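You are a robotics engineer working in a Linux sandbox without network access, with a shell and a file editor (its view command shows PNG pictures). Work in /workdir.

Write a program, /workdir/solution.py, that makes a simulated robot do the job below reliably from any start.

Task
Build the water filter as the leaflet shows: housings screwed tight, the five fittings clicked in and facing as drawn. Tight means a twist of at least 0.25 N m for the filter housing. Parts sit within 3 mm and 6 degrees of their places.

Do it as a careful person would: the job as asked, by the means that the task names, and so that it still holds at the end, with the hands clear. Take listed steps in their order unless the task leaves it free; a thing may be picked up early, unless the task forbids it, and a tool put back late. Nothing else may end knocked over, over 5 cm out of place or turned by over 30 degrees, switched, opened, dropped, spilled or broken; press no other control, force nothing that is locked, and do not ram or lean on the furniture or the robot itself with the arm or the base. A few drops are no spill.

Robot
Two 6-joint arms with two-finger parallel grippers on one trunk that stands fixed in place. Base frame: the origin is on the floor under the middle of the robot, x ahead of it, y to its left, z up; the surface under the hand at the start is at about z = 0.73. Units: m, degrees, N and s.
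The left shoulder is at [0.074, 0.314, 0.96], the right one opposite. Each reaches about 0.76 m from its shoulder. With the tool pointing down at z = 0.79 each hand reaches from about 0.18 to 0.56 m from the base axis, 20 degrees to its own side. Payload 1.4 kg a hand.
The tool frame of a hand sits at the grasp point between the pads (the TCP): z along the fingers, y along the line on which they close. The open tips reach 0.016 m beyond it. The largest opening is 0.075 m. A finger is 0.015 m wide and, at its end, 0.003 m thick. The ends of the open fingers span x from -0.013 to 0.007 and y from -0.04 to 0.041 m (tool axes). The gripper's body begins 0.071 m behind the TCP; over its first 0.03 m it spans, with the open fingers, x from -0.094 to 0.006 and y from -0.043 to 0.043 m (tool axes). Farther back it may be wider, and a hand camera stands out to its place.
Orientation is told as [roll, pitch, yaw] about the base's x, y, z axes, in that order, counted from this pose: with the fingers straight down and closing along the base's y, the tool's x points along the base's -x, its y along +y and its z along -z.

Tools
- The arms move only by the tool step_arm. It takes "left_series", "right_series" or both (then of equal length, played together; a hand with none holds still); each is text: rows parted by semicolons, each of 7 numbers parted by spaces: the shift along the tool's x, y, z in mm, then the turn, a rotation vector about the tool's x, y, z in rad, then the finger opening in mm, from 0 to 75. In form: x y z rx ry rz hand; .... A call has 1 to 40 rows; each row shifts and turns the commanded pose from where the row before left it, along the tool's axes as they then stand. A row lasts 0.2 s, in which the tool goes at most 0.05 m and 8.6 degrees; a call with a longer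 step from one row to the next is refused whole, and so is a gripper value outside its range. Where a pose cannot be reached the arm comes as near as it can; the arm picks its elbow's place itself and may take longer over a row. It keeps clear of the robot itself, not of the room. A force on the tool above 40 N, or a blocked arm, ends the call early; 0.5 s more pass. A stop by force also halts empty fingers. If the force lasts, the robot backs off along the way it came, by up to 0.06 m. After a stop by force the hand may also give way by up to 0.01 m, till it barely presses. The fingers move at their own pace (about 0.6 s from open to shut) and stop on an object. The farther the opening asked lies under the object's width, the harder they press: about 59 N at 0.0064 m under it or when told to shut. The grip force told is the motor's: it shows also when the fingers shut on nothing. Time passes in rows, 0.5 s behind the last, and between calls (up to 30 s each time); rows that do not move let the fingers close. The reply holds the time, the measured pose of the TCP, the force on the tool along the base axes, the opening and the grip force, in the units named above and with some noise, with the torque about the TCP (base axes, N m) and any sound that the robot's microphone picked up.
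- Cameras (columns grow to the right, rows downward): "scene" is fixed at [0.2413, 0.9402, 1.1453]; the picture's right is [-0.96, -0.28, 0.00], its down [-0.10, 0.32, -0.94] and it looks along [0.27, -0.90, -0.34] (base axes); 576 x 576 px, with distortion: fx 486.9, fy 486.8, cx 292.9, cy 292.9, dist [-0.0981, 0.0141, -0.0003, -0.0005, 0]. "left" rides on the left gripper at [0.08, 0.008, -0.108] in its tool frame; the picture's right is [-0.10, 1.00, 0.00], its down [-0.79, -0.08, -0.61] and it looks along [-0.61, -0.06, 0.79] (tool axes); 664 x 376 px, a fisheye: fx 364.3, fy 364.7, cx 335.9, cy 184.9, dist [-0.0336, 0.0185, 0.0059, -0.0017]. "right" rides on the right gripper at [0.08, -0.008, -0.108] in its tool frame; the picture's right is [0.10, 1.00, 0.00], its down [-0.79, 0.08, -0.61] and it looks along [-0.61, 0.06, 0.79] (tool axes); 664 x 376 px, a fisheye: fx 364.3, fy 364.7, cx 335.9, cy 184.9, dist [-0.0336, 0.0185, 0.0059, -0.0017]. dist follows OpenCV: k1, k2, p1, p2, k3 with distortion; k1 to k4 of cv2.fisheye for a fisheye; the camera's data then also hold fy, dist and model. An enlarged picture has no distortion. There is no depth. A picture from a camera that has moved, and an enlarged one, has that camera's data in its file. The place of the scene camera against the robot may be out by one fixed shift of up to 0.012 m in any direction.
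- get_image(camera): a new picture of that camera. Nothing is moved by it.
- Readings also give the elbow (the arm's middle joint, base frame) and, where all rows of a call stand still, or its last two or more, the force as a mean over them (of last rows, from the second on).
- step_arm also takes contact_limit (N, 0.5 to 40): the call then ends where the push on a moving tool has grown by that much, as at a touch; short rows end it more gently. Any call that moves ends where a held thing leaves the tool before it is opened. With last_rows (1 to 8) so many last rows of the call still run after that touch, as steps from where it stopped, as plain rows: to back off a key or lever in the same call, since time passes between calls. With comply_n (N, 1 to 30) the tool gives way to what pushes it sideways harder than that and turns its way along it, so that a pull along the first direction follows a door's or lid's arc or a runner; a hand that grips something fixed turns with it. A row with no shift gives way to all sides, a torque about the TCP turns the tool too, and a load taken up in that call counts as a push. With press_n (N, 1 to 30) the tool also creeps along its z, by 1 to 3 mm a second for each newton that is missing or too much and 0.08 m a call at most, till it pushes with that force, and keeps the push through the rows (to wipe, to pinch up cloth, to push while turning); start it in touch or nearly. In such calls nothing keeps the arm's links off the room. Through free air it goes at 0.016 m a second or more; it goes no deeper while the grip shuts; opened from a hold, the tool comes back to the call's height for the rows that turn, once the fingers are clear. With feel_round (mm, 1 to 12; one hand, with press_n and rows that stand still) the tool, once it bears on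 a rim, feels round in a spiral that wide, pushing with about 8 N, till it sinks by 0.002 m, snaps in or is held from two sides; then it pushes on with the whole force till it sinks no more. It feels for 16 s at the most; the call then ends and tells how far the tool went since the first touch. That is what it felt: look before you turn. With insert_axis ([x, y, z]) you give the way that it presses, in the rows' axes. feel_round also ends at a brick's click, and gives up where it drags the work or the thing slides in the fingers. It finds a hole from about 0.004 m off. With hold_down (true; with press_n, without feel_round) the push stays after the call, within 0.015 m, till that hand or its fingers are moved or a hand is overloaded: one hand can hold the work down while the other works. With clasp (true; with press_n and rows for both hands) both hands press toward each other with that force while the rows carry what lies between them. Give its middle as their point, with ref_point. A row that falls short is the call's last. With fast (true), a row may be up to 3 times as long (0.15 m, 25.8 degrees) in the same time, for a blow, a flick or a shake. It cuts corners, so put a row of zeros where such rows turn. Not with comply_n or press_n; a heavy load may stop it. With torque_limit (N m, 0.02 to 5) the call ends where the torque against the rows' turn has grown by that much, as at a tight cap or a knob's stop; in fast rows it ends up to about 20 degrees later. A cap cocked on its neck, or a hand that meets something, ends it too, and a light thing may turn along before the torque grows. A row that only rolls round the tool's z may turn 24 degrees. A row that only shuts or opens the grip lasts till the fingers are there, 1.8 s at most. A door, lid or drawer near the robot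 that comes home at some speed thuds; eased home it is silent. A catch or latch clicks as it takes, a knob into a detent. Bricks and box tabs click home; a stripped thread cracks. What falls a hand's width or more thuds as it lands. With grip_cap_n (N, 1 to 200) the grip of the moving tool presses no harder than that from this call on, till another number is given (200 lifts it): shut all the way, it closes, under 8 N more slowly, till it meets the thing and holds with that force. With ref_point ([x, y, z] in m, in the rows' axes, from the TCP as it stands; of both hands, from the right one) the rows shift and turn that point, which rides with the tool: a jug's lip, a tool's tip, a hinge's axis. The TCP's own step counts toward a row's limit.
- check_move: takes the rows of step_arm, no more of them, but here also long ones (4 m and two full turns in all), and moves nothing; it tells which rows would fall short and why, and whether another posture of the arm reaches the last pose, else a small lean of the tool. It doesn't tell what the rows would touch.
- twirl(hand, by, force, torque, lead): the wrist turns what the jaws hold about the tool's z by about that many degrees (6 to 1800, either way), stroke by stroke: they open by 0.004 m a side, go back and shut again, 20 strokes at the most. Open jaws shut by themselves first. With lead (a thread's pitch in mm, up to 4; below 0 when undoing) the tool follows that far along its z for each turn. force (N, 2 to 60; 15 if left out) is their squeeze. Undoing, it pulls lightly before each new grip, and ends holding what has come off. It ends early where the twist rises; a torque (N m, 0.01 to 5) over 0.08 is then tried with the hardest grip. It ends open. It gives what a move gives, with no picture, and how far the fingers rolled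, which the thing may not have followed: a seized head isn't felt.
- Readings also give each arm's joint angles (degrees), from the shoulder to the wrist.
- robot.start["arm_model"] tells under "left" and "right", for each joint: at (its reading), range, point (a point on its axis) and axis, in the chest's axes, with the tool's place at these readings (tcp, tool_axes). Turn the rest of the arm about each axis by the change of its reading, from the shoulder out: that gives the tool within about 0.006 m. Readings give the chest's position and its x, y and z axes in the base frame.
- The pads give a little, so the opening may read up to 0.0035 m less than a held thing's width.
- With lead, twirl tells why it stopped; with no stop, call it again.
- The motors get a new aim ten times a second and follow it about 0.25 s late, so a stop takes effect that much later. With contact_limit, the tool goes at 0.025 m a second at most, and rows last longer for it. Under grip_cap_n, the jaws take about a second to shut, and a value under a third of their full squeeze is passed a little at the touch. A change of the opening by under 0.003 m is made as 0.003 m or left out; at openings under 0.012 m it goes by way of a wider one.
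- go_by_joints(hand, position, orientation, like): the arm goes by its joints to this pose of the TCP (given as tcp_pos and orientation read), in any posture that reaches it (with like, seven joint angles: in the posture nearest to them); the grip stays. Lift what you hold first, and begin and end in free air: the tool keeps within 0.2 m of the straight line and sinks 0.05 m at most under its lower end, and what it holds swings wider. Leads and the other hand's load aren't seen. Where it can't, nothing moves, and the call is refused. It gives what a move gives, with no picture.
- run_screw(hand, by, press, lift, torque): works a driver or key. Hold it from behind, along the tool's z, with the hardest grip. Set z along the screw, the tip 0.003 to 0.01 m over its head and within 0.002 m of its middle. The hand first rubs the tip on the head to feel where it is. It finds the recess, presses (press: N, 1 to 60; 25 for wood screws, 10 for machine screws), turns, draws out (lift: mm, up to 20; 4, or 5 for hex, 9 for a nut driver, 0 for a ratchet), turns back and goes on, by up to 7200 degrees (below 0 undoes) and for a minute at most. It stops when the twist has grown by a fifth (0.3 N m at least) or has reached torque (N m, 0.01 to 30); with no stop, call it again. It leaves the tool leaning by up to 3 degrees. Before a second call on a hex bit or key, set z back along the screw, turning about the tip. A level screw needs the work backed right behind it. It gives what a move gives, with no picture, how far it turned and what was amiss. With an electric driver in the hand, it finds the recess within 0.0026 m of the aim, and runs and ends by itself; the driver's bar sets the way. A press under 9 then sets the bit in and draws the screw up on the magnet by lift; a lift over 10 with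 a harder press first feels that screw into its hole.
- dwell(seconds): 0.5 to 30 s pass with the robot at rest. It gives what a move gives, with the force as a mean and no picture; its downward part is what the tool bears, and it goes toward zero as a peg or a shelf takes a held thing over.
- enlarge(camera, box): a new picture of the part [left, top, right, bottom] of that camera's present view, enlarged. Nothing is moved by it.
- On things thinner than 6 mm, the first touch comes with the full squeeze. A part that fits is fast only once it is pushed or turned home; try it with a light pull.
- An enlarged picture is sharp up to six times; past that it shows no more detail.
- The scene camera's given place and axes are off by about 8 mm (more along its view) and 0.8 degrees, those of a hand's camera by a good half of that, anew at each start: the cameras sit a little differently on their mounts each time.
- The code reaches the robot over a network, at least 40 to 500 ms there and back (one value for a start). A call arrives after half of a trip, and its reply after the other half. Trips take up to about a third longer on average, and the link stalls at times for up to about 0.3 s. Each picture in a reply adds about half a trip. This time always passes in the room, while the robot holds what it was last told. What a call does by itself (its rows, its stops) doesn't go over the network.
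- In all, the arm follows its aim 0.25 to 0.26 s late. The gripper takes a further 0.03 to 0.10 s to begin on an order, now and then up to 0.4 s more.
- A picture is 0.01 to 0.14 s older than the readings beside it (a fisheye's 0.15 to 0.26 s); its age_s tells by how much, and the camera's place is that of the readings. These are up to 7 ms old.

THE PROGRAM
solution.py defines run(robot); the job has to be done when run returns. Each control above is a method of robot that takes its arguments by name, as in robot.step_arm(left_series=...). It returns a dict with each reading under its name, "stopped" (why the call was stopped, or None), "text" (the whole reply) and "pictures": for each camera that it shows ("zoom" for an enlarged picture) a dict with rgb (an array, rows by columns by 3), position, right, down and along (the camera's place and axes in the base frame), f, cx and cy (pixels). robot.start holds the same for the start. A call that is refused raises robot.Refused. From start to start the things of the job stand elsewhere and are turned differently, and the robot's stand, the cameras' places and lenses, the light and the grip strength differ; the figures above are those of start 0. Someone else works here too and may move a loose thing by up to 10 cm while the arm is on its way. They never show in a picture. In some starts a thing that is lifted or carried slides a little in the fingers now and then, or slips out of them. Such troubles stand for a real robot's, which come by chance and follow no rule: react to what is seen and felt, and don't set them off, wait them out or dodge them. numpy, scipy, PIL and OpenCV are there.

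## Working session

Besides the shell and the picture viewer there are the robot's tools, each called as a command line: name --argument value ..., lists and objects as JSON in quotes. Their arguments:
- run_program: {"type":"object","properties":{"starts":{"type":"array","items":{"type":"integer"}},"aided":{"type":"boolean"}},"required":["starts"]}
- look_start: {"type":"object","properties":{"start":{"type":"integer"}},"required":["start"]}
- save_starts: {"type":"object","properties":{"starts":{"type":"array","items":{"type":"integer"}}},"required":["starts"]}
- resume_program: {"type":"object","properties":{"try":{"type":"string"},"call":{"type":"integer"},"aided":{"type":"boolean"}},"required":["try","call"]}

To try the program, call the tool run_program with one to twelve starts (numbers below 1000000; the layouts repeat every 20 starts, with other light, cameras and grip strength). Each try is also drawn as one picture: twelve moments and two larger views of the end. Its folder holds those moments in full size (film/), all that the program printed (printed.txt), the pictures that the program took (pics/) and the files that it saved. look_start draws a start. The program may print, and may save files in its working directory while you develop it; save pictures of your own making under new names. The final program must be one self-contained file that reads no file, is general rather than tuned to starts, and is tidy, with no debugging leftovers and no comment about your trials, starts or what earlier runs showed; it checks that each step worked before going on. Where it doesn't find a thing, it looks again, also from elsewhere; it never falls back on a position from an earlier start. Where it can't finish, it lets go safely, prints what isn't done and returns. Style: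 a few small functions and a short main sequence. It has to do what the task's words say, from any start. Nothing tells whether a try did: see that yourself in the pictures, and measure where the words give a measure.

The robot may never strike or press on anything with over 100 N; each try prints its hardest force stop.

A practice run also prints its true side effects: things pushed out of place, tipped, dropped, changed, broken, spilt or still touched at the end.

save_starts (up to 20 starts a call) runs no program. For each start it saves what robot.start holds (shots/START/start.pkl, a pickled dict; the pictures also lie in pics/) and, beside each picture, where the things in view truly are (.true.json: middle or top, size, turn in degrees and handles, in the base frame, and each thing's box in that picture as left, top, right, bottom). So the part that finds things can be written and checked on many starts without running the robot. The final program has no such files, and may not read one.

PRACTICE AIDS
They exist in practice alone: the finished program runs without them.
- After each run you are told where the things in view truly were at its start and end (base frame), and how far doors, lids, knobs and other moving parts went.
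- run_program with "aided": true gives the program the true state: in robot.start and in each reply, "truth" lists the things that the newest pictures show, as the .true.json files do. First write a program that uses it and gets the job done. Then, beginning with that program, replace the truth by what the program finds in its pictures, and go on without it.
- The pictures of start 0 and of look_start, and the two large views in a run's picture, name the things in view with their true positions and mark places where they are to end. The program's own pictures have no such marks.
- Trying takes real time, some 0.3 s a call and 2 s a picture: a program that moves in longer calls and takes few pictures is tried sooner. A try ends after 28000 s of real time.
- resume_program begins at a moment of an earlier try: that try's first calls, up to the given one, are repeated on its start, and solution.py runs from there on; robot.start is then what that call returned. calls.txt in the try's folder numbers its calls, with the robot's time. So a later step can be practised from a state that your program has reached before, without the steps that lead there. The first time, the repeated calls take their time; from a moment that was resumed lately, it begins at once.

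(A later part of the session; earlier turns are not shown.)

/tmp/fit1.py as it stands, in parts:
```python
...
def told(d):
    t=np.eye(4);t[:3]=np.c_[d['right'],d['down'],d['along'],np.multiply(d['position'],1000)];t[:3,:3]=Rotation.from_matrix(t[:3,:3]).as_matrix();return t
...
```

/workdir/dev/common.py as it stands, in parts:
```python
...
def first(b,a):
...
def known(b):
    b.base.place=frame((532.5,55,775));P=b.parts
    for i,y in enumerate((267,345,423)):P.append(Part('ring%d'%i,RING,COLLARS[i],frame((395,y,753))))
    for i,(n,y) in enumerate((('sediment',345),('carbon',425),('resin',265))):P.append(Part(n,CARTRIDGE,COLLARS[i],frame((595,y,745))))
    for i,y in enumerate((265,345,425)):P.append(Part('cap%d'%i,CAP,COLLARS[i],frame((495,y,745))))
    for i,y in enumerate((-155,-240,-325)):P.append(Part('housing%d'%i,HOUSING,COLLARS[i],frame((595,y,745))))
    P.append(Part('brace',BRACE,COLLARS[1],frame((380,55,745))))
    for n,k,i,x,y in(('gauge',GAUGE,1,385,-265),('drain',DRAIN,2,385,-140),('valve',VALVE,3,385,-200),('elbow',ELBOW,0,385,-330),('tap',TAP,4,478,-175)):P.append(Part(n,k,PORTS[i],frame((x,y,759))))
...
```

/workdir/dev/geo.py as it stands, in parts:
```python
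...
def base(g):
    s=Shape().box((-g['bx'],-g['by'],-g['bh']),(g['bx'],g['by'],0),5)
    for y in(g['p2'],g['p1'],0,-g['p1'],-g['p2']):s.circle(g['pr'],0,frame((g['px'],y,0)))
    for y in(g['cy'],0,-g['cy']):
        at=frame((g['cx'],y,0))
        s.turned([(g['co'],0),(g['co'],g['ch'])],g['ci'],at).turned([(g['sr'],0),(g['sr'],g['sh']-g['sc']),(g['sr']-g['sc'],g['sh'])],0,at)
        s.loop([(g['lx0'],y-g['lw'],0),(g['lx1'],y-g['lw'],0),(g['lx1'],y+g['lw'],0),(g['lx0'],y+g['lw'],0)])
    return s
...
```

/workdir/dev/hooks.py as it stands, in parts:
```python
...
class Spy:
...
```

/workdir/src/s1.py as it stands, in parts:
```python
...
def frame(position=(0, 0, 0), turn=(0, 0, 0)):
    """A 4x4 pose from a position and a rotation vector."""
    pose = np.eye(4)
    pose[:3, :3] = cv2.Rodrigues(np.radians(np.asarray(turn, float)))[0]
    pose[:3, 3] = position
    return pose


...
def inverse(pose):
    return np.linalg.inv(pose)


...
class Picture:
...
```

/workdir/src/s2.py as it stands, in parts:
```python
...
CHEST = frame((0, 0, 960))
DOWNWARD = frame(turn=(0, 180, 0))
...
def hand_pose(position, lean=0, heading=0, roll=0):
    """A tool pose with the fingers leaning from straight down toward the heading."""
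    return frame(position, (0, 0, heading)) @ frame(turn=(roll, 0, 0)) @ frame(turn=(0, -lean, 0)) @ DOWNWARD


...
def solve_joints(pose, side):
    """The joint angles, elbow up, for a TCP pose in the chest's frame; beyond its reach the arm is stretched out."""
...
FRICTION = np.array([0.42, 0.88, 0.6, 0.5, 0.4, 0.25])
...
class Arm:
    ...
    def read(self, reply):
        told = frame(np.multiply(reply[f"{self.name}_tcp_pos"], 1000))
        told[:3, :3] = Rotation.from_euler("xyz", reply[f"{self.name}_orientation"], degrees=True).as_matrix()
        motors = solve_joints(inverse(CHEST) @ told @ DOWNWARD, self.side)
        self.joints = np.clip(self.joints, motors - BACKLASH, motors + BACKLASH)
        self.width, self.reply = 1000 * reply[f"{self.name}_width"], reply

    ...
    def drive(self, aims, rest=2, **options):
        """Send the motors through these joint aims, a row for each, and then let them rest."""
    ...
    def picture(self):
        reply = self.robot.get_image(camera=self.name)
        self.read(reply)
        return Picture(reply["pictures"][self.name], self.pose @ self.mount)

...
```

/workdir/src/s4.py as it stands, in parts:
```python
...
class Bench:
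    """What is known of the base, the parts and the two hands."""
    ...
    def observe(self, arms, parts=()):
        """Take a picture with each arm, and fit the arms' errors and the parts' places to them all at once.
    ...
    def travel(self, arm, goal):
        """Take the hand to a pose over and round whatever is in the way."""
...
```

```bash
cd /workdir && cat dev/mk.sh dev/hooks.py dev/common.py dev/e7.py
```

```text
#!/bin/bash
cd /workdir; cat src/s[1-4].py dev/hooks.py dev/common.py "$@" > solution.py; OMP_NUM_THREADS=1 python3 -c "import solution"
# ---- development hooks
import pickle,time,base64,zlib,traceback
np.set_printoptions(precision=2,suppress=True,linewidth=220)
LOG=[]
class Spy:
    def __init__(s,robot):s.r=robot;s.start=robot.start;s.Refused=robot.Refused;s.n=0;s.last=robot.start;s.truth=robot.start.get('truth')
    def __getattr__(s,k):
        f=getattr(s.r,k)
        def g(**a):
            r=f(**a);s.n+=1;s.last=r
            if r.get('truth'):s.truth=r['truth']
            extra={k2:v for k2,v in r.items() if k2 not in('pictures','truth','text','stopped','clock','taken') and not k2.startswith(('left_','right_','chest','left joints','right joints')) }
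            if extra or r.get('stopped'):print('  #',s.n,k,r.get('stopped'),extra)
            LOG.append(dict(n=s.n,call=k,args=a,r={k2:v for k2,v in r.items() if k2 not in('pictures','text')}))
            return r
        return g
def truth(robot,name,near):
    c=[t for t in robot.truth or[] if name in t['name']]
    if not c:return None
    t=min(c,key=lambda t:np.linalg.norm(np.array(t['centre'])*1000-near))
    return (np.array(t['centre'])*1000).round(1).tolist(),t.get('yaw'),t.get('tilt')
def snap(robot,picture,tag,sets=()):
    im=cv2.resize(np.ascontiguousarray(picture.data['rgb']),None,fx=2,fy=2,interpolation=cv2.INTER_CUBIC)
    cols=[(255,0,255),(0,255,255),(255,255,0),(255,0,0),(0,255,0)]
    for i,(e,pose) in enumerate(sets):
        for u in picture.project(carry(inverse(picture.pose)@pose,e[:,:3])):cv2.circle(im,tuple(np.round(((u+.5)*2-.5)*16).astype(int).tolist()),12,cols[i%5],-1,cv2.LINE_AA,4)
    cv2.imwrite('v%04d_%s.jpg'%(robot.n,tag.replace(' ','_')),im[::-1,::-1,::-1],[1,88])
import os
def first(b,a):
    a.jump(hand_pose((370,55+a.side*60,950),0,-a.side*15))
    print('mount %.2f'%a.find_mount(),between(CAMERA_MOUNT[a.name],a.mount))
    p=a.picture();BP=b.base.pose;blk=[(gripper(75),a.pose,2)];E=p.visible(BASE.shape,BP,blk)
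    steps=grid((0,1),(0,1),(0,1),(9,.7),(9,.7),(6,2))
    sc=edge_scores(p,E[::3],np.array([inverse(p.pose@frame(turn=s[3:]))@BP for s in steps]),3)
    want=between(p.pose,p.pose@frame(turn=steps[sc.argmax()][3:]))
    S=slopes_of(lambda e:[a.pose_with(e)@a.mount],a.errors)[0];x=a.doubt@S.T@np.linalg.solve(S@a.doubt@S.T,want)
    print('first %.2f'%share_of(*b.match([a],[p],[b.base],(14,12,10,8,6,4,3,2,2),np.r_[x,np.zeros(6)])))
def known(b):
    b.base.place=frame((532.5,55,775));P=b.parts
    for i,y in enumerate((267,345,423)):P.append(Part('ring%d'%i,RING,COLLARS[i],frame((395,y,753))))
    for i,(n,y) in enumerate((('sediment',345),('carbon',425),('resin',265))):P.append(Part(n,CARTRIDGE,COLLARS[i],frame((595,y,745))))
    for i,y in enumerate((265,345,425)):P.append(Part('cap%d'%i,CAP,COLLARS[i],frame((495,y,745))))
    for i,y in enumerate((-155,-240,-325)):P.append(Part('housing%d'%i,HOUSING,COLLARS[i],frame((595,y,745))))
    P.append(Part('brace',BRACE,COLLARS[1],frame((380,55,745))))
    for n,k,i,x,y in(('gauge',GAUGE,1,385,-265),('drain',DRAIN,2,385,-140),('valve',VALVE,3,385,-200),('elbow',ELBOW,0,385,-330),('tap',TAP,4,478,-175)):P.append(Part(n,k,PORTS[i],frame((x,y,759))))
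def save(b,tag):
    r=b.left.robot
    st=dict(base=b.base.place,arms=[{k:v for k,v in a.__dict__.items() if k!='robot'} for a in b.arms],parts={p.name:{k:(v.name if isinstance(v,Arm) else v) for k,v in p.__dict__.items() if k not in('kind','shape')} for p in b.parts},n=r.n)
    pickle.dump(st,open('state_%s.pkl'%tag,'wb'));print('SAVED',tag,r.n)
def load(b,path):
    st=pickle.load(open('/workdir/runs/'+path,'rb'));known(b);b.base.place=st['base'];b.left.robot.n=st['n']
    for a,d in zip(b.arms,st['arms']):a.__dict__.update(d)
    for p in b.parts:
        p.__dict__.update(st['parts'][p.name])
        if p.hand:p.hand=getattr(b,p.hand)
def named(b,n):return next(p for p in b.parts if p.name==n)
TN={'rin':'ring','sed':'sediment','car':'carbon','res':'resin','cap':'cap','hou':'housing','bra':'brace','gau':'gauge','dra':'drain','elb':'elbow','val':'valve','tap':'tap'}
def tr(b,part):return truth(b.left.robot,TN[part.name[:3]],part.pose[:3,3])
def pv(P):return between(np.eye(4),P)
def see(b,arms,parts,tag):
    A=[a.pose for a in arms];Q=[p.place for p in parts];pics=b.observe(arms,parts)
    print('  %s base %.2f'%(tag,b.base.share),*[between(P,a.pose)[:3] for P,a in zip(A,arms)],*['| %s %.2f d%s at%s %s'%(p.name,p.share,between(q,p.place)[:3],pv(p.pose),tr(b,p)) for p,q in zip(parts,Q)],'w%.1f'%arms[0].width)
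    for a,pic in zip(arms,pics):snap(a.robot,pic,(parts[0].name if parts else '')+'_'+tag+'_'+a.name[0],[(pic.visible(p.shape,p.pose,b.blockers(p)),p.pose) for p in[b.base,*parts]])
def hand_for(part,P,head):
    H=inverse(part.place);z=np.degrees(np.arctan2(-H[0,1],H[1,1]))
    return P@frame(turn=(0,0,head-z))@H
def pick(b,a,part,lean,head,roll=0):
    k=part.kind
    def gp():return frame(part.pose[:3,3],(0,0,head))@hand_pose(k.grip,lean,0,roll)
    a.opening=min(75,k.width+(13 if k is RING else 30))
    b.travel(a,frame(carry(frame(turn=(0,0,head)),(-20,0,50)))@gp());see(b,[a],[part],'seen')
    a.lower(gp(),40);print('  at grip',between(gp(),a.pose))
    a.grip(54.5 if k is RING else 0,k.squeeze);a.drive([],5);print('  width',a.width,a.reply[a.name+'_finger_force'],between(gp(),a.pose))
    part.pass_to(a,HELD);part.place[1,3]=0
    a.move(raised(a.pose,35),pace=8);see(b,[a],[part],'lifted')
def release(b,a,part):
    k=part.kind;a.ease();part.pass_to(None,SEATED);a.grip(min(75,k.width+12))
    a.move(raised(a.pose,45),pace=8);part.place=raised(b.base.pose@part.socket,k.seat);see(b,[a],[part],'placed');save(b,part.name)
def place_ring(b,a,part,head):
    S=b.base.pose@part.socket@frame(turn=(0,0,head));m=13.5
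    at=lambda x,z,t:hand_for(part,S@frame((x,0,z),(0,-t,0)),0)
    b.travel(a,at(-3,m+26,12));see(b,[a],[part],'above')
    a.lower(at(-3,m+9,12),14);see(b,[a],[part],'hover')
    a.lower(at(-3,m+2,12),14,[at(2.5,m+2,12),at(2,m-5,0),at(0,6,0)],False);see(b,[a],[part],'down');print(a.reply[a.name+'_ft_force'])
    release(b,a,part)
def place(b,a,part,head,under=()):
    k=part.kind
    S=b.base.pose@part.socket
    def at(z):return hand_for(part,frame(np.r_[carry(under[0].pose,(0,0,100))[:2] if under else S[:2,3],S[2,3]+z]),head)
    b.travel(a,frame((-40*(not under),0,0))@at(k.mouth+22));see(b,[a],[part,*under],'back')
    a.lower(at(k.mouth+5),17);see(b,[a],[part,*under],'hover')
    for t in range(5):
        a.lower(at(k.mouth),14,[at(k.mouth-5)],False);Q=part.pose;print('  try',between(at(k.mouth),a.pose)[:3],a.reply[a.name+'_ft_force'])
        if Q[2,3]<S[2,3]+k.mouth-3:break
        see(b,[a],[part,*under],'blocked')
    a.move(at(k.seat-3),pace=3,free=False);see(b,[a],[part,*under],'down');print('  F',a.reply[a.name+'_ft_force'])
    release(b,a,part)
def run(robot):
    robot=Spy(robot)
    try:
        b=Bench(robot);known(b);a=b.left;first(b,a)
        for g in(hand_pose((440,50,880),10,20),hand_pose((480,55,870),35,-35)):b.travel(a,g);see(b,[a],[],'cal')
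        save(b,'0')
        for i,(part,lean,head) in enumerate(zip(b.parts[:9],[28,30,36]*3,[-18,-25,-32]*3)):
            pick(b,a,part,lean,0)
            if i<3:place_ring(b,a,part,head)
            else:place(b,a,part,head,[b.parts[i-3]] if i>5 else [])
    except Exception:traceback.print_exc()
    pickle.dump(LOG,open('log.pkl','wb'))
```

```bash
cd /workdir && python3 - <<'E'
s=open('src/s2.py').read()
s=s.replace('''        reply = self.robot.get_image(camera=self.name)
        self.read(reply)
        return Picture(reply["pictures"][self.name], self.pose @ self.mount)''','''        return Picture(self.robot.get_image(camera=self.name)["pictures"][self.name], self.pose @ self.mount)''')
open('src/s2.py','w').write(s)
E
dev/mk.sh dev/e7.py
```

```text
(no output)
```

run_program --starts '[4]' --aided true

```text
start 4: the program ran to its end; ended at 367 s after 167 calls; force stops 0; side effects: none; picture: runs/014_start4/film.png
truly, at the start (base frame, m): sealing ring middle [0.395, 0.267, 0.755], turned -90.0 degrees; sediment cartridge middle [0.595, 0.345, 0.796], turned -90.0 degrees; centring cap middle [0.495, 0.265, 0.752], turned -90.0 degrees; sealing ring middle [0.395, 0.345, 0.755], turned -90.0 degrees; carbon cartridge middle [0.595, 0.425, 0.796], turned -90.0 degrees; centring cap middle [0.495, 0.345, 0.752], turned -90.0 degrees; sealing ring middle [0.395, 0.423, 0.755], turned -90.0 degrees; resin cartridge middle [0.595, 0.265, 0.796], turned -90.0 degrees; centring cap middle [0.495, 0.425, 0.752], turned -90.0 degrees; top brace middle [0.38, 0.055, 0.751], turned -90.0 degrees; filter housing middle [0.595, -0.155, 0.811], turned -90.0 degrees; filter housing middle [0.595, -0.24, 0.811], turned -90.0 degrees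; filter housing middle [0.595, -0.325, 0.811], turned -90.0 degrees; inlet elbow middle [0.385, -0.32, 0.77], turned -90.0 degrees; pressure gauge middle [0.385, -0.265, 0.766], turned -90.0 degrees; drain stopper middle [0.385, -0.14, 0.763], turned -90.0 degrees
truly, at the end (base frame, m): sealing ring middle [0.397, 0.266, 0.755], turned -90.0 degrees; sediment cartridge middle [0.567, 0.14, 0.826], turned -108.0 degrees; centring cap middle [0.567, 0.14, 0.874], turned -108.0 degrees; sealing ring middle [0.397, 0.343, 0.755], turned -90.0 degrees; carbon cartridge middle [0.567, 0.056, 0.826], turned -114.0 degrees; centring cap middle [0.568, 0.056, 0.874], turned -115.0 degrees; sealing ring middle [0.397, 0.422, 0.755], turned -90.0 degrees; resin cartridge middle [0.567, -0.03, 0.826], turned -121.0 degrees; centring cap middle [0.567, -0.029, 0.874], turned -122.0 degrees; top brace middle [0.38, 0.055, 0.751], turned -90.0 degrees; filter housing middle [0.595, -0.155, 0.811], turned -90.0 degrees; filter housing middle [0.595, -0.24, 0.811], turned -90.0 degrees; filter housing middle [0.595, -0.325, 0.811], turned -90.0 degrees; inlet elbow middle [0.385, -0.32, 0.77], turned -90.0 degrees; pressure gauge middle [0.385, -0.265, 0.766], turned -90.0 degrees; drain stopper middle [0.385, -0.14, 0.763], turned -90.0 degrees
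3.03 -0.97] | cap1 0.88 d[-0.01  0.01  0.03] at[567.36  61.66 898.41   0.08   0.4  -24.41] ([566.0, 63.0, 906.0], -114.0, 1) | carbon 0.89 d[ 0.15 -0.17  0.21] at[567.55  55.   775.57   0.08  -0.33  -0.02] ([567.0, 56.0, 826.0], -115.0, 0) w38.7
  hover base 0.94 [-2.79 -4.71 -0.63] | cap1 0.89 d[-0.17 -0.05  0.2 ] at[562.72  50.28 880.33  -0.     0.25 -25.54] ([562.0, 51.0, 889.0], -115.0, 1) | carbon 0.87 d[ 0.11 -0.04 -0.37] at[567.66  54.96 775.2   -0.12  -0.33  -0.  ] ([567.0, 56.0, 826.0], -115.0, 0) w38.7
  try [-0.24 -2.61 -6.86] [0.5, -0.5, 1.5]
  down base 0.94 [1.07 1.76 0.97] | cap1 0.89 d[ 0.22  0.07 -0.26] at[570.25  55.33 867.28  -0.35  -0.25 -24.56] ([569.0, 57.0, 875.0], -114.0, 0) | carbon 0.90 d[ 0.11 -0.02  0.65] at[567.78  54.94 775.85  -0.33   0.58  -0.02] ([568.0, 56.0, 826.0], -114.0, 1) w38.7
  F [3.9, -1.9, 3.9]
  placed base 0.91 [ 0.02  0.83 -1.18] | cap1 0.93 d[0.64 0.26 1.06] at[567.64  55.26 867.56   0.07   0.3   -0.  ] ([568.0, 56.0, 874.0], -115.0, 0) w51.7
SAVED cap1 149
  seen base 0.82 [-0.44 -1.19 -0.66] | cap2 0.93 d[-0.34  0.85 -0.06] at[494.66 425.85 744.94  -0.02  -0.04   0.02] ([495.0, 425.0, 752.0], -90.0, 0) w69.7
  at grip [ 0.67  0.43  0.95 -0.19  0.   -0.  ]
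  width 38.699999999999996 16.0 [ 1.63  0.82  1.35 -0.12 -0.16  0.02]
  lifted base 0.95 [ 0.43 -0.21  0.46] | cap2 0.90 d[-2.    0.02  0.26] at[497.56 426.97 779.96  -0.08  -0.34   0.03] ([497.0, 427.0, 788.0], -90.0, 0) w38.7
  back base 0.27 [ 0.67  2.72 -2.02] | cap2 0.88 d[-0.27 -0.06  0.54] at[566.16 -26.9  892.56   0.33   0.94 -31.75] ([565.0, -25.0, 901.0], -122.0, 1) | resin 0.89 d[-0.01 -0.19  0.21] at[567.18 -30.45 774.81   0.01  -0.37  -0.04] ([567.0, -29.0, 826.0], -121.0, 0) w38.7
  hover base 0.30 [-3.66 -4.62  0.39] | cap2 0.85 d[-0.   -0.06 -0.05] at[562.36 -35.29 886.22  -0.12  -0.42 -32.68] ([562.0, -34.0, 894.0], -123.0, 1) | resin 0.89 d[ 0.07 -0.    0.23] at[567.24 -30.45 775.04  -0.51  -0.44  -0.06] ([567.0, -29.0, 826.0], -121.0, 0) w38.7
  try [-0.37 -2.4  -5.11] [0.5, 0.7, 1.8]
  down base 0.60 [1.15 1.59 0.77] | cap2 0.82 d[ 0.23  0.1  -0.29] at[570.47 -30.43 867.89  -0.55  -0.88 -32.23] ([570.0, -29.0, 875.0], -122.0, 1) | resin 0.98 d[0.28 0.02 0.99] at[567.53 -30.43 776.02  -0.32   0.7   -0.08] ([568.0, -29.0, 826.0], -121.0, 1) w38.7
  F [2.8, -3.3, 3.6]
  placed base 0.00 [-0.42  0.65 -0.73] | cap2 0.88 d[ 0.18 -0.17 -0.01] at[567.18 -30.17 866.5    0.11   0.34  -0.  ] ([567.0, -29.0, 874.0], -122.0, 0) w51.7
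SAVED cap2 167
```

View /workdir/start0/pics/000_scene.png

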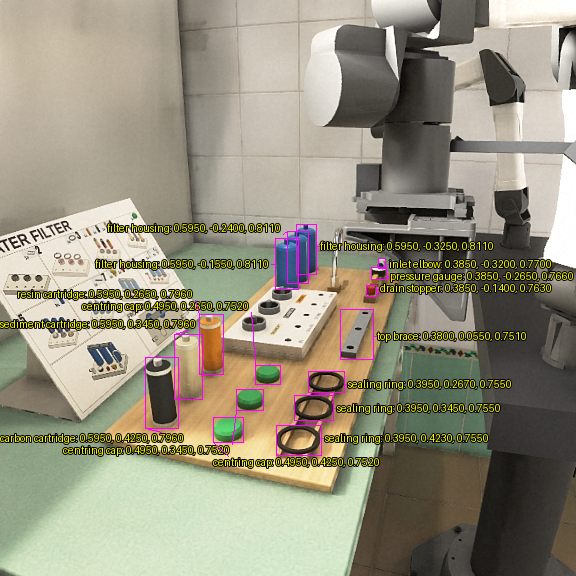

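```bash
cd /workdir && cut -c1-230 runs/014_start4/printed.txt | head -60
```

```text
mount 1.00 [-2.4   3.8  -0.71  0.11 -0.01 -0.18]
first 0.86
  cal base 0.92 [-1.3  -0.53 -0.51] w74.9
  cal base 0.91 [4.57 2.2  0.61] w74.9
SAVED 0 8
  seen base 0.92 [ 1.92  0.3  -2.27] | ring0 0.81 d[-0.41  0.24  0.61] at[394.59 267.24 753.61  -0.02  -0.12   0.  ] ([395.0, 267.0, 755.0], -90.0, 0) w69.9
  at grip [-0.42  0.59  0.16 -0.04  0.29  0.3 ]
  width 54.300000000000004 1.1 [-0.54  0.54  0.04 -0.05  0.32  0.24]
  lifted base 0.89 [ 0.04 -1.07  0.01] | ring0 0.32 d[-0.99 -0.06  1.67] at[397.37 266.12 788.19   0.37  -1.16  -0.38] ([397.0, 266.0, 785.0], -90.0, 0) w54.1
  above base 0.89 [-1.41 -2.22 -1.19] | ring0 0.32 d[ 0.54  1.24 -1.54] at[563.31 143.24 814.98  -2.09 -10.78 -17.7 ] ([495.0, 265.0, 752.0], -90.0, 0) w54.1
  hover base 0.91 [-0.2  -0.11 -0.13] | ring0 0.25 d[-0.05 -0.48  0.13] at[564.68 141.15 798.1   -1.2  -11.03 -18.08] ([495.0, 265.0, 752.0], -90.0, 0) w54.1
  down base 0.88 [0.15 0.52 0.91] | ring0 0.43 d[ 2.09 -1.18 -3.34] at[565.06 138.81 786.46  -0.12   3.12 -18.11] ([495.0, 265.0, 752.0], -90.0, 0) w54.1
[0.6, -0.1, -0.1]
  placed base 0.88 [ 0.24 -0.14  0.5 ] | ring0 0.44 d[ 0.1  -0.31  2.44] at[567.1  139.69 777.44   0.18   0.12   0.  ] ([495.0, 265.0, 752.0], -90.0, 0) w68.9
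SAVED ring0 25
  seen base 0.88 [ 0.19  0.73 -0.38] | ring1 0.83 d[-0.28  0.36  0.52] at[394.72 345.36 753.52   0.    -0.06   0.  ] ([395.0, 345.0, 755.0], -90.0, 0) w68.9
  at grip [ 0.09 -0.24 -0.3  -0.28  0.14 -0.11]
  width 54.1 0.6 [ 0.3  -0.01 -0.23 -0.21  0.08 -0.1 ]
  lifted base 0.89 [ 0.13 -1.82  0.31] | ring1 0.31 d[ 1.09 -0.9  -1.01] at[395.55 342.8  790.4    0.21   0.64  -0.51] ([397.0, 343.0, 755.0], -90.0, 0) w54.1
  above base 0.84 [-0.39 -0.53 -1.24] | ring1 0.28 d[-0.86 -1.55  1.34] at[565.05  56.59 813.81  -3.19 -14.05 -24.55] ([495.0, 265.0, 752.0], -90.0, 0) w54.1
  hover base 0.88 [-0.73 -1.43 -0.38] | ring1 0.26 d[-0.96 -0.53 -0.67] at[562.34  55.32 798.81  -3.01 -12.96 -25.36] ([495.0, 265.0, 752.0], -90.0, 0) w54.1
  down base 0.84 [0.03 2.11 0.31] | ring1 0.40 d[1.21 0.75 2.13] at[568.87  56.2  779.97  -1.42  -2.4  -24.77] ([495.0, 265.0, 752.0], -90.0, 0) w54.1
[2.7, -2.6, -1.1]
  placed base 0.90 [0.99 0.1  0.24] | ring1 0.45 d[0.57 0.36 2.51] at[567.57  55.36 777.51  -0.01   0.28   0.  ] ([495.0, 265.0, 752.0], -90.0, 0) w69.2
SAVED ring1 42
  seen base 0.86 [ 0.59 -0.01 -0.17] | ring2 0.81 d[-1.08  1.02  0.77] at[393.92 424.02 753.77   0.01  -0.04  -0.  ] ([395.0, 423.0, 755.0], -90.0, 0) w69.2
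  at grip [ 0.35  0.03 -0.51 -0.16 -0.08 -0.14]
  width 54.300000000000004 1.4 [ 0.15 -0.42 -0.67 -0.31  0.02 -0.2 ]
  lifted base 0.90 [ 0.26 -1.14  0.23] | ring2 0.66 d[-1.13  0.19  4.19] at[397.26 423.01 786.43   0.21  -0.09  -0.01] ([397.0, 422.0, 787.0], -90.0, 0) w54.1
  above base 0.82 [ 2.52  4.34 -1.42] | ring2 0.30 d[ 2.47 -1.32 -3.18] at[562.55 -24.1  816.42  -0.64   7.3  -31.39] ([495.0, 265.0, 752.0], -90.0, 0) w54.1
  hover base 0.76 [-0.75 -1.49 -1.04] | ring2 0.04 d[ 0.39 -0.09  0.02] at[565.73 -30.71 804.66  -2.94 -11.85 -32.13] ([495.0, 265.0, 752.0], -90.0, 0) w54.1
  down base 0.71 [ 1.63  2.06 -0.03] | ring2 0.34 d[ 3.81 -0.12  1.27] at[570.03 -28.68 776.58   0.06   4.27 -31.48] ([495.0, 265.0, 752.0], -90.0, 0) w54.1
[1.0, -0.6, 2.2]
  placed base 0.75 [0.98 0.87 0.97] | ring2 0.42 d[-0.05 -0.02 -1.56] at[566.95 -30.02 773.44  -0.17  -0.15   0.01] ([495.0, 265.0, 752.0], -90.0, 0) w69.2
SAVED ring2 59
  seen base 0.93 [-0.8  -2.06 -1.57] | sediment 0.83 d[0.16 0.48 0.14] at[595.16 345.48 745.14  -0.05  -0.15  -0.02] ([595.0, 345.0, 796.0], -90.0, 0) w64.2
  at grip [ 0.76 -0.12  0.17 -0.05 -0.34  0.01]
  width 33.0 22.8 [ 0.79 -0.26  0.2  -0.13 -0.34  0.12]
  lifted base 0.97 [ 0.18 -1.    0.41] | sediment 0.85 d[-0.71  0.34 -0.98] at[593.29 344.07 777.27  -0.02  -0.57  -0.11] ([593.0, 344.0, 828.0], -90.0, 1) w33.0
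  back base 0.91 [ 1.01  3.43 -0.54] | sediment 0.80 d[ 0.04 -0.04 -0.05] at[526.73 143.43 819.95   0.05   0.15 -17.61] ([528.0, 143.0, 870.0], -107.0, 1) w33.0
  hover base 0.91 [-1.09 -3.75 -1.  ] | sediment 0.81 d[-0.02 -0.08 -0.05] at[563.94 135.98 801.71  -0.16   0.31 -18.57] ([565.0, 136.0, 853.0], -108.0, 1) w33.0
  try [ 0.1  -1.86 -5.69] [1.2, 0.1, 1.7]
  down base 0.91 [-0.11  2.1   1.17] | sediment 0.77 d[-1.48 -0.1   1.2 ] at[569.15 139.79 775.7   -0.31  -0.36 -17.96] ([568.0, 141.0, 826.0], -108.0, 1) w33.0
  F [2.1, -0.6, 4.5]
  placed base 0.90 [0.27 0.49 0.48] | sediment 0.87 d[0.28 0.14 0.35] at[567.28 140.14 775.35  -0.17  -0.22  -0.  ] ([567.0, 140.0, 826.0], -108.0, 0) w46.0
SAVED sediment 77
  seen base 0.76 [-0.52 -1.74 -1.03] | carbon 0.90 d[ 1.62 -6.26  0.35] at[596.62 418.74 745.35  -0.16  -0.12  -0.04] ([595.0, 425.0, 796.0], -90.0, 0) w64.0
  at grip [ 0.07  0.58  1.87  0.03 -0.33 -0.04]
  width 33.0 20.7 [ 0.58  0.87  1.97  0.04 -0.33  0.11]
  lifted base 0.87 [-0.15 -0.63 -0.26] | carbon 0.74 d[ 0.51 -0.09 -2.05] at[591.26 418.21 777.46  -0.31  -0.49   0.02] ([592.0, 418.0, 828.0], -90.0, 1) w33.0
  back base 0.93 [ 1.24  4.28 -1.08] | carbon 0.79 d[0.04 0.01 0.09] at[527.07  60.01 819.93   0.29   0.3  -24.53] ([530.0, 59.0, 870.0], -114.0, 1) w33.0
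  hover base 0.94 [-2.42 -4.19 -0.56] | carbon 0.79 d[-0.03 -0.04  0.09] at[563.22  49.96 801.29   0.02   0.15 -25.78] ([564.0, 50.0, 852.0], -115.0, 1) w33.0
  try [-1.19 -1.92 -7.24] [0.5, -0.2, 0.5]
  down base 0.89 [0.63 2.36 0.95] | carbon 0.68 d[-1.25 -0.19  0.83] at[568.75  54.72 775.91  -0.83  -0.42 -25.07] ([568.0, 56.0, 826.0], -115.0, 1) w33.0
  F [0.8, -0.9, 3.9]
  placed base 0.95 [0.4  0.45 0.67] | carbon 0.89 d[0.4  0.17 0.35] at[567.4   55.17 775.35  -0.16  -0.18  -0.  ] ([567.0, 56.0, 826.0], -115.0, 0) w46.0
SAVED carbon 95
  seen base 0.82 [ 0.25  4.08 -0.08] | resin 0.87 d[0.35 0.1  0.24] at[595.35 265.1  745.24   0.14  -0.16  -0.12] ([595.0, 265.0, 796.0], -90.0, 0) w64.2
  at grip [-1.51 -0.72 -1.05 -0.04  0.37 -0.34]
  width 33.300000000000004 21.0 [ 1.34 -0.68  1.16 -0.02 -0.19 -0.27]
```

```bash
cd /workdir && cat > dev/e8.py <<'E'
def motors(a):
    r=a.reply;told=frame(np.multiply(r[a.name+'_tcp_pos'],1000));told[:3,:3]=Rotation.from_euler('xyz',r[a.name+'_orientation'],degrees=True).as_matrix()
    return solve_joints(inverse(CHEST)@told@DOWNWARD,a.side)
def run(robot):
    robot=Spy(robot)
    try:
        b=Bench(robot);known(b);a=b.left;first(b,a)
        for g in(hand_pose((440,50,880),10,20),hand_pose((480,55,870),35,-35),hand_pose((520,55,860),30,-25)):b.travel(a,g);b.observe([a])
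        E=a.errors.copy();E[18:]=0;q0=motors(a);R=[]
        def meas(tag):
            a.joints=motors(a);a.errors=E.copy();a.doubt=np.diag(np.r_[np.full(18,1e-4),.5,.15,.1,.1,.1,.1]**2)
            b.observe([a]);R.append((tag,a.aim-q0,a.joints-q0,a.errors[18:].copy(),b.base.share,a.reply['left_ft_force']))
            print('%-8s aim %6.2f mot %6.2f lead %5.2f true-mot %5.2f'%(tag,R[-1][1][0],R[-1][2][0],R[-1][1][0]-R[-1][2][0],a.errors[18]),a.errors[19:],'%.2f'%b.base.share)
        def go(d,n,rest=2):
            t=a.aim.copy();t[0]=q0[0]+d;a.drive(np.linspace(a.aim,t,n+1)[1:],rest=rest)
        def eas():go((motors(a)-q0)[0],1,0)
        meas('start')
        go(3,6);meas('+3');eas();meas('ease')
        for k in range(7):go((a.aim-q0)[0]-.2,1);meas('-.2')
        go(-3,6);meas('-3');eas();meas('ease')
        for k in range(7):go((a.aim-q0)[0]+.2,1);meas('+.2')
        go(-20,6);go(0,7);meas('big+');eas();meas('ease')
        go(20,6);go(0,7);meas('big-');eas();meas('ease')
        go(-3,3);go(0,1);meas('quick+');eas();meas('ease')
        go(3,3);go(0,1);meas('quick-');eas();meas('ease')
        go(-1.5,3,0);go(0,4);meas('run+');go(-1.5,1,0);go(0,4);meas('run+b')
        go(1.5,3,0);go(0,4);meas('run-');go(1.5,1,0);go(0,4);meas('run-b')
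        pickle.dump(R,open('R.pkl','wb'))
    except Exception:traceback.print_exc()
E
dev/mk.sh dev/e8.py
```

```text
(no output)
```

run_program --starts '[4]' --aided true

```text
start 4: the program ran to its end; ended at 74 s after 79 calls; force stops 0; side effects: none; picture: runs/015_start4/film.png
truly, at the start (base frame, m): sealing ring middle [0.395, 0.267, 0.755], turned -90.0 degrees; sediment cartridge middle [0.595, 0.345, 0.796], turned -90.0 degrees; centring cap middle [0.495, 0.265, 0.752], turned -90.0 degrees; sealing ring middle [0.395, 0.345, 0.755], turned -90.0 degrees; carbon cartridge middle [0.595, 0.425, 0.796], turned -90.0 degrees; centring cap middle [0.495, 0.345, 0.752], turned -90.0 degrees; sealing ring middle [0.395, 0.423, 0.755], turned -90.0 degrees; resin cartridge middle [0.595, 0.265, 0.796], turned -90.0 degrees; centring cap middle [0.495, 0.425, 0.752], turned -90.0 degrees; top brace middle [0.38, 0.055, 0.751], turned -90.0 degrees; filter housing middle [0.595, -0.155, 0.811], turned -90.0 degrees; filter housing middle [0.595, -0.24, 0.811], turned -90.0 degrees; filter housing middle [0.595, -0.325, 0.811], turned -90.0 degrees; inlet elbow middle [0.385, -0.32, 0.77], turned -90.0 degrees; pressure gauge middle [0.385, -0.265, 0.766], turned -90.0 degrees; drain stopper middle [0.385, -0.14, 0.763], turned -90.0 degrees
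truly, at the end (base frame, m): sealing ring middle [0.395, 0.267, 0.755], turned -90.0 degrees; sediment cartridge middle [0.595, 0.345, 0.796], turned -90.0 degrees; centring cap middle [0.495, 0.265, 0.752], turned -90.0 degrees; sealing ring middle [0.395, 0.345, 0.755], turned -90.0 degrees; carbon cartridge middle [0.595, 0.425, 0.796], turned -90.0 degrees; centring cap middle [0.495, 0.345, 0.752], turned -90.0 degrees; sealing ring middle [0.395, 0.423, 0.755], turned -90.0 degrees; resin cartridge middle [0.595, 0.265, 0.796], turned -90.0 degrees; centring cap middle [0.495, 0.425, 0.752], turned -90.0 degrees; top brace middle [0.38, 0.055, 0.751], turned -90.0 degrees; filter housing middle [0.595, -0.155, 0.811], turned -90.0 degrees; filter housing middle [0.595, -0.24, 0.811], turned -90.0 degrees; filter housing middle [0.595, -0.325, 0.811], turned -90.0 degrees; inlet elbow middle [0.385, -0.32, 0.77], turned -90.0 degrees; pressure gauge middle [0.385, -0.265, 0.766], turned -90.0 degrees; drain stopper middle [0.385, -0.14, 0.763], turned -90.0 degrees
.16 true-mot  0.09 [ 0.01 -0.05 -0.04 -0.04 -0.03] 0.93
-.2      aim   2.27 mot   2.46 lead -0.20 true-mot  0.20 [-0.01 -0.04 -0.04 -0.04 -0.02] 0.92
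-.2      aim   2.07 mot   2.31 lead -0.25 true-mot  0.18 [ 0.   -0.04 -0.04 -0.01  0.  ] 0.93
-.2      aim   1.87 mot   2.17 lead -0.31 true-mot  0.21 [ 0.01 -0.05 -0.05 -0.02 -0.  ] 0.92
-.2      aim   1.67 mot   1.95 lead -0.28 true-mot  0.20 [-0.02 -0.01 -0.03 -0.01  0.02] 0.91
-.2      aim   1.47 mot   1.72 lead -0.25 true-mot  0.19 [ 0.01 -0.05 -0.05 -0.01  0.  ] 0.92
-3       aim  -3.00 mot  -2.68 lead -0.32 true-mot  0.26 [-0.02 -0.04 -0.02 -0.04  0.05] 0.90
ease     aim  -2.68 mot  -2.46 lead -0.22 true-mot  0.05 [-0.04 -0.05 -0.01 -0.06 -0.01] 0.91
+.2      aim  -2.48 mot  -2.41 lead -0.08 true-mot -0.01 [-0.03 -0.05 -0.02 -0.05  0.01] 0.90
+.2      aim  -2.28 mot  -2.32 lead  0.04 true-mot -0.09 [-0.01 -0.06 -0.02 -0.04  0.02] 0.92
+.2      aim  -2.08 mot  -2.12 lead  0.03 true-mot -0.06 [-0.01 -0.04 -0.01 -0.04 -0.  ] 0.93
+.2      aim  -1.88 mot  -2.07 lead  0.18 true-mot -0.10 [ 0.   -0.06 -0.03 -0.02  0.04] 0.92
+.2      aim  -1.68 mot  -1.85 lead  0.16 true-mot -0.10 [-0.02 -0.04 -0.01 -0.02 -0.  ] 0.92
+.2      aim  -1.48 mot  -1.61 lead  0.12 true-mot -0.12 [-0.02 -0.03 -0.02 -0.05  0.02] 0.93
+.2      aim  -1.28 mot  -1.38 lead  0.10 true-mot -0.12 [ 0.01 -0.07 -0.03 -0.03 -0.03] 0.91
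big+     aim   0.00 mot  -0.26 lead  0.26 true-mot -0.06 [ 0.01 -0.05 -0.03  0.02  0.03] 0.92
ease     aim  -0.26 mot  -0.34 lead  0.08 true-mot  0.03 [-0.01 -0.04 -0.02  0.01 -0.01] 0.92
big-     aim   0.00 mot   0.16 lead -0.16 true-mot  0.15 [-0.01 -0.03 -0.03 -0.02 -0.03] 0.94
ease     aim   0.16 mot   0.25 lead -0.09 true-mot  0.08 [-0.   -0.05 -0.06 -0.08 -0.  ] 0.92
quick+   aim   0.00 mot  -0.26 lead  0.26 true-mot -0.12 [ 0.06 -0.07 -0.06 -0.03  0.01] 0.93
ease     aim  -0.26 mot  -0.40 lead  0.15 true-mot  0.01 [-0.   -0.02 -0.04 -0.03  0.03] 0.92
quick-   aim   0.00 mot   0.13 lead -0.13 true-mot  0.21 [-0.02 -0.05 -0.03 -0.04 -0.02] 0.92
ease     aim   0.13 mot   0.15 lead -0.03 true-mot  0.17 [-0.01 -0.05 -0.03 -0.03  0.02] 0.92
run+     aim   0.00 mot  -0.25 lead  0.25 true-mot -0.09 [ 0.02 -0.06 -0.05 -0.   -0.02] 0.92
run+b    aim   0.00 mot  -0.27 lead  0.27 true-mot -0.11 [-0.05 -0.01  0.01 -0.01  0.01] 0.92
run-     aim   0.00 mot   0.19 lead -0.19 true-mot  0.21 [-0.   -0.05 -0.05 -0.02 -0.01] 0.94
run-b    aim   0.00 mot   0.16 lead -0.16 true-mot  0.23 [-0.03 -0.05 -0.03 -0.01 -0.02] 0.91
```

```bash
cd /workdir && cat > dev/e8.py <<'E'
def motors(a):
    r=a.reply;told=frame(np.multiply(r[a.name+'_tcp_pos'],1000));told[:3,:3]=Rotation.from_euler('xyz',r[a.name+'_orientation'],degrees=True).as_matrix()
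    return solve_joints(inverse(CHEST)@told@DOWNWARD,a.side)
def run(robot):
    robot=Spy(robot)
    try:
        b=Bench(robot);known(b);a=b.left;first(b,a)
        for g in(hand_pose((440,50,880),10,20),hand_pose((480,55,870),35,-35),hand_pose((520,55,870),30,-25)):b.travel(a,g);b.observe([a])
        q0=a.aim.copy();R=[]
        for j in range(6):
            def meas():
                a.joints=motors(a);a.errors=E.copy();d=np.full(24,1e-4);d[18+j]=.5;a.doubt=np.diag(d**2)
                b.observe([a]);return (a.aim-a.joints)[j],a.errors[18+j],(a.joints-q0)[j]+a.errors[18+j]
            def go(d,n,rest=2):
                t=a.aim.copy();t[j]=q0[j]+d;a.drive(np.linspace(a.aim,t,n+1)[1:],rest=rest)
            a.joints=motors(a);a.doubt=np.diag(np.r_[np.full(18,1e-4),np.full(6,.2)]**2);b.observe([a]);E=a.errors.copy();E[18+j]=E[18+j];out=[]
            for s in(1,-1,1,-1):
                go(-2.5*s,3,0);go(0,5);A=meas();go(-s*FRICTION[j],1,0);B=meas();out.append(A+B)
            out=np.array(out);m=out.mean(0);d=(out[::2].mean(0)-out[1::2].mean(0))/2
            print('J%d half-diff lead %.2f t-r %.3f true %.2f | eased lead %.2f t-r %.3f true %.2f | mean lead %.2f'%(j+1,*d,m[0]),'rep',out[2:,2]-out[:2,2])
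    except Exception:traceback.print_exc()
E
dev/mk.sh dev/e8.py
```

```text
(no output)
```

run_program --starts '[4,7]' --aided true

```text
start 4: the program ran to its end; ended at 126 s after 136 calls; force stops 0; side effects: none; picture: runs/016_start4/film.png
truly, at the start (base frame, m): sealing ring middle [0.395, 0.267, 0.755], turned -90.0 degrees; sediment cartridge middle [0.595, 0.345, 0.796], turned -90.0 degrees; centring cap middle [0.495, 0.265, 0.752], turned -90.0 degrees; sealing ring middle [0.395, 0.345, 0.755], turned -90.0 degrees; carbon cartridge middle [0.595, 0.425, 0.796], turned -90.0 degrees; centring cap middle [0.495, 0.345, 0.752], turned -90.0 degrees; sealing ring middle [0.395, 0.423, 0.755], turned -90.0 degrees; resin cartridge middle [0.595, 0.265, 0.796], turned -90.0 degrees; centring cap middle [0.495, 0.425, 0.752], turned -90.0 degrees; top brace middle [0.38, 0.055, 0.751], turned -90.0 degrees; filter housing middle [0.595, -0.155, 0.811], turned -90.0 degrees; filter housing middle [0.595, -0.24, 0.811], turned -90.0 degrees; filter housing middle [0.595, -0.325, 0.811], turned -90.0 degrees; inlet elbow middle [0.385, -0.32, 0.77], turned -90.0 degrees; pressure gauge middle [0.385, -0.265, 0.766], turned -90.0 degrees; drain stopper middle [0.385, -0.14, 0.763], turned -90.0 degrees
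truly, at the end (base frame, m): sealing ring middle [0.395, 0.267, 0.755], turned -90.0 degrees; sediment cartridge middle [0.595, 0.345, 0.796], turned -90.0 degrees; centring cap middle [0.495, 0.265, 0.752], turned -90.0 degrees; sealing ring middle [0.395, 0.345, 0.755], turned -90.0 degrees; carbon cartridge middle [0.595, 0.425, 0.796], turned -90.0 degrees; centring cap middle [0.495, 0.345, 0.752], turned -90.0 degrees; sealing ring middle [0.395, 0.423, 0.755], turned -90.0 degrees; resin cartridge middle [0.595, 0.265, 0.796], turned -90.0 degrees; centring cap middle [0.495, 0.425, 0.752], turned -90.0 degrees; top brace middle [0.38, 0.055, 0.751], turned -90.0 degrees; filter housing middle [0.595, -0.155, 0.811], turned -90.0 degrees; filter housing middle [0.595, -0.24, 0.811], turned -90.0 degrees; filter housing middle [0.595, -0.325, 0.811], turned -90.0 degrees; inlet elbow middle [0.385, -0.32, 0.77], turned -90.0 degrees; pressure gauge middle [0.385, -0.265, 0.766], turned -90.0 degrees; drain stopper middle [0.385, -0.14, 0.763], turned -90.0 degrees
mount 1.00 [-2.4   3.8  -0.71  0.11 -0.01 -0.18]
first 0.86
J1 half-diff lead 0.21 t-r -0.168 true -0.38 | eased lead -0.01 t-r 0.029 true -0.38 | mean lead 0.01 rep [-0.07 -0.14]
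J2 half-diff lead 1.05 t-r -0.093 true -1.14 | eased lead 0.21 t-r -0.004 true -1.10 | mean lead -0.15 rep [ 0.14 -0.16]
J3 half-diff lead 0.22 t-r 0.007 true -0.22 | eased lead -0.26 t-r 0.014 true -0.32 | mean lead -0.21 rep [0.4  0.02]
J4 half-diff lead 0.53 t-r -0.034 true -0.56 | eased lead -0.01 t-r -0.030 true -0.52 | mean lead 0.12 rep [-0.43 -1.15]
J5 half-diff lead 0.32 t-r -0.050 true -0.37 | eased lead 0.05 t-r -0.003 true -0.45 | mean lead 0.04 rep [ 0.07 -0.67]
J6 half-diff lead 0.36 t-r -0.048 true -0.41 | eased lead 0.11 t-r -0.049 true -0.41 | mean lead 0.10 rep [0.14 0.16]

start 7: the program ran to its end; ended at 125 s after 136 calls; force stops 0; side effects: none; picture: runs/016_start7/film.png
truly, at the start (base frame, m): sealing ring middle [0.395, 0.267, 0.755], turned -90.0 degrees; sediment cartridge middle [0.595, 0.345, 0.796], turned -90.0 degrees; centring cap middle [0.495, 0.265, 0.752], turned -90.0 degrees; sealing ring middle [0.395, 0.345, 0.755], turned -90.0 degrees; carbon cartridge middle [0.595, 0.425, 0.796], turned -90.0 degrees; centring cap middle [0.495, 0.345, 0.752], turned -90.0 degrees; sealing ring middle [0.395, 0.423, 0.755], turned -90.0 degrees; resin cartridge middle [0.595, 0.265, 0.796], turned -90.0 degrees; centring cap middle [0.495, 0.425, 0.752], turned -90.0 degrees; top brace middle [0.38, 0.055, 0.751], turned -90.0 degrees; filter housing middle [0.595, -0.155, 0.811], turned -90.0 degrees; filter housing middle [0.595, -0.24, 0.811], turned -90.0 degrees; filter housing middle [0.595, -0.325, 0.811], turned -90.0 degrees; inlet elbow middle [0.385, -0.32, 0.77], turned -90.0 degrees; pressure gauge middle [0.385, -0.265, 0.766], turned -90.0 degrees; drain stopper middle [0.385, -0.14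, 0.763], turned -90.0 degrees
truly, at the end (base frame, m): sealing ring middle [0.395, 0.267, 0.755], turned -90.0 degrees; sediment cartridge middle [0.595, 0.345, 0.796], turned -90.0 degrees; centring cap middle [0.495, 0.265, 0.752], turned -90.0 degrees; sealing ring middle [0.395, 0.345, 0.755], turned -90.0 degrees; carbon cartridge middle [0.595, 0.425, 0.796], turned -90.0 degrees; centring cap middle [0.495, 0.345, 0.752], turned -90.0 degrees; sealing ring middle [0.395, 0.423, 0.755], turned -90.0 degrees; resin cartridge middle [0.595, 0.265, 0.796], turned -90.0 degrees; centring cap middle [0.495, 0.425, 0.752], turned -90.0 degrees; top brace middle [0.38, 0.055, 0.751], turned -90.0 degrees; filter housing middle [0.595, -0.155, 0.811], turned -90.0 degrees; filter housing middle [0.595, -0.24, 0.811], turned -90.0 degrees; filter housing middle [0.595, -0.325, 0.811], turned -90.0 degrees; inlet elbow middle [0.385, -0.32, 0.77], turned -90.0 degrees; pressure gauge middle [0.385, -0.265, 0.766], turned -90.0 degrees; drain stopper middle [0.385, -0.14, 0.763], turned -90.0 degrees
mount 1.00 [ 4.67  3.93 -6.91 -0.16  0.08 -0.05]
first 0.84
J1 half-diff lead 0.33 t-r -0.158 true -0.49 | eased lead 0.04 t-r -0.035 true -0.50 | mean lead 0.07 rep [0.09 0.  ]
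J2 half-diff lead 0.95 t-r -0.040 true -0.99 | eased lead 0.07 t-r -0.028 true -0.98 | mean lead -0.14 rep [-0.32  0.04]
J3 half-diff lead 0.28 t-r -0.006 true -0.29 | eased lead -0.19 t-r 0.000 true -0.41 | mean lead -0.46 rep [ 0.25 -0.03]
J4 half-diff lead 0.63 t-r -0.023 true -0.65 | eased lead 0.02 t-r -0.017 true -0.54 | mean lead -0.06 rep [-0.2 -0.3]
J5 half-diff lead 0.33 t-r -0.043 true -0.38 | eased lead 0.09 t-r 0.033 true -0.45 | mean lead 0.06 rep [-0.07 -0.4 ]
J6 half-diff lead 0.50 t-r -0.028 true -0.53 | eased lead 0.23 t-r -0.021 true -0.50 | mean lead -0.01 rep [ 0.34 -0.16]
```

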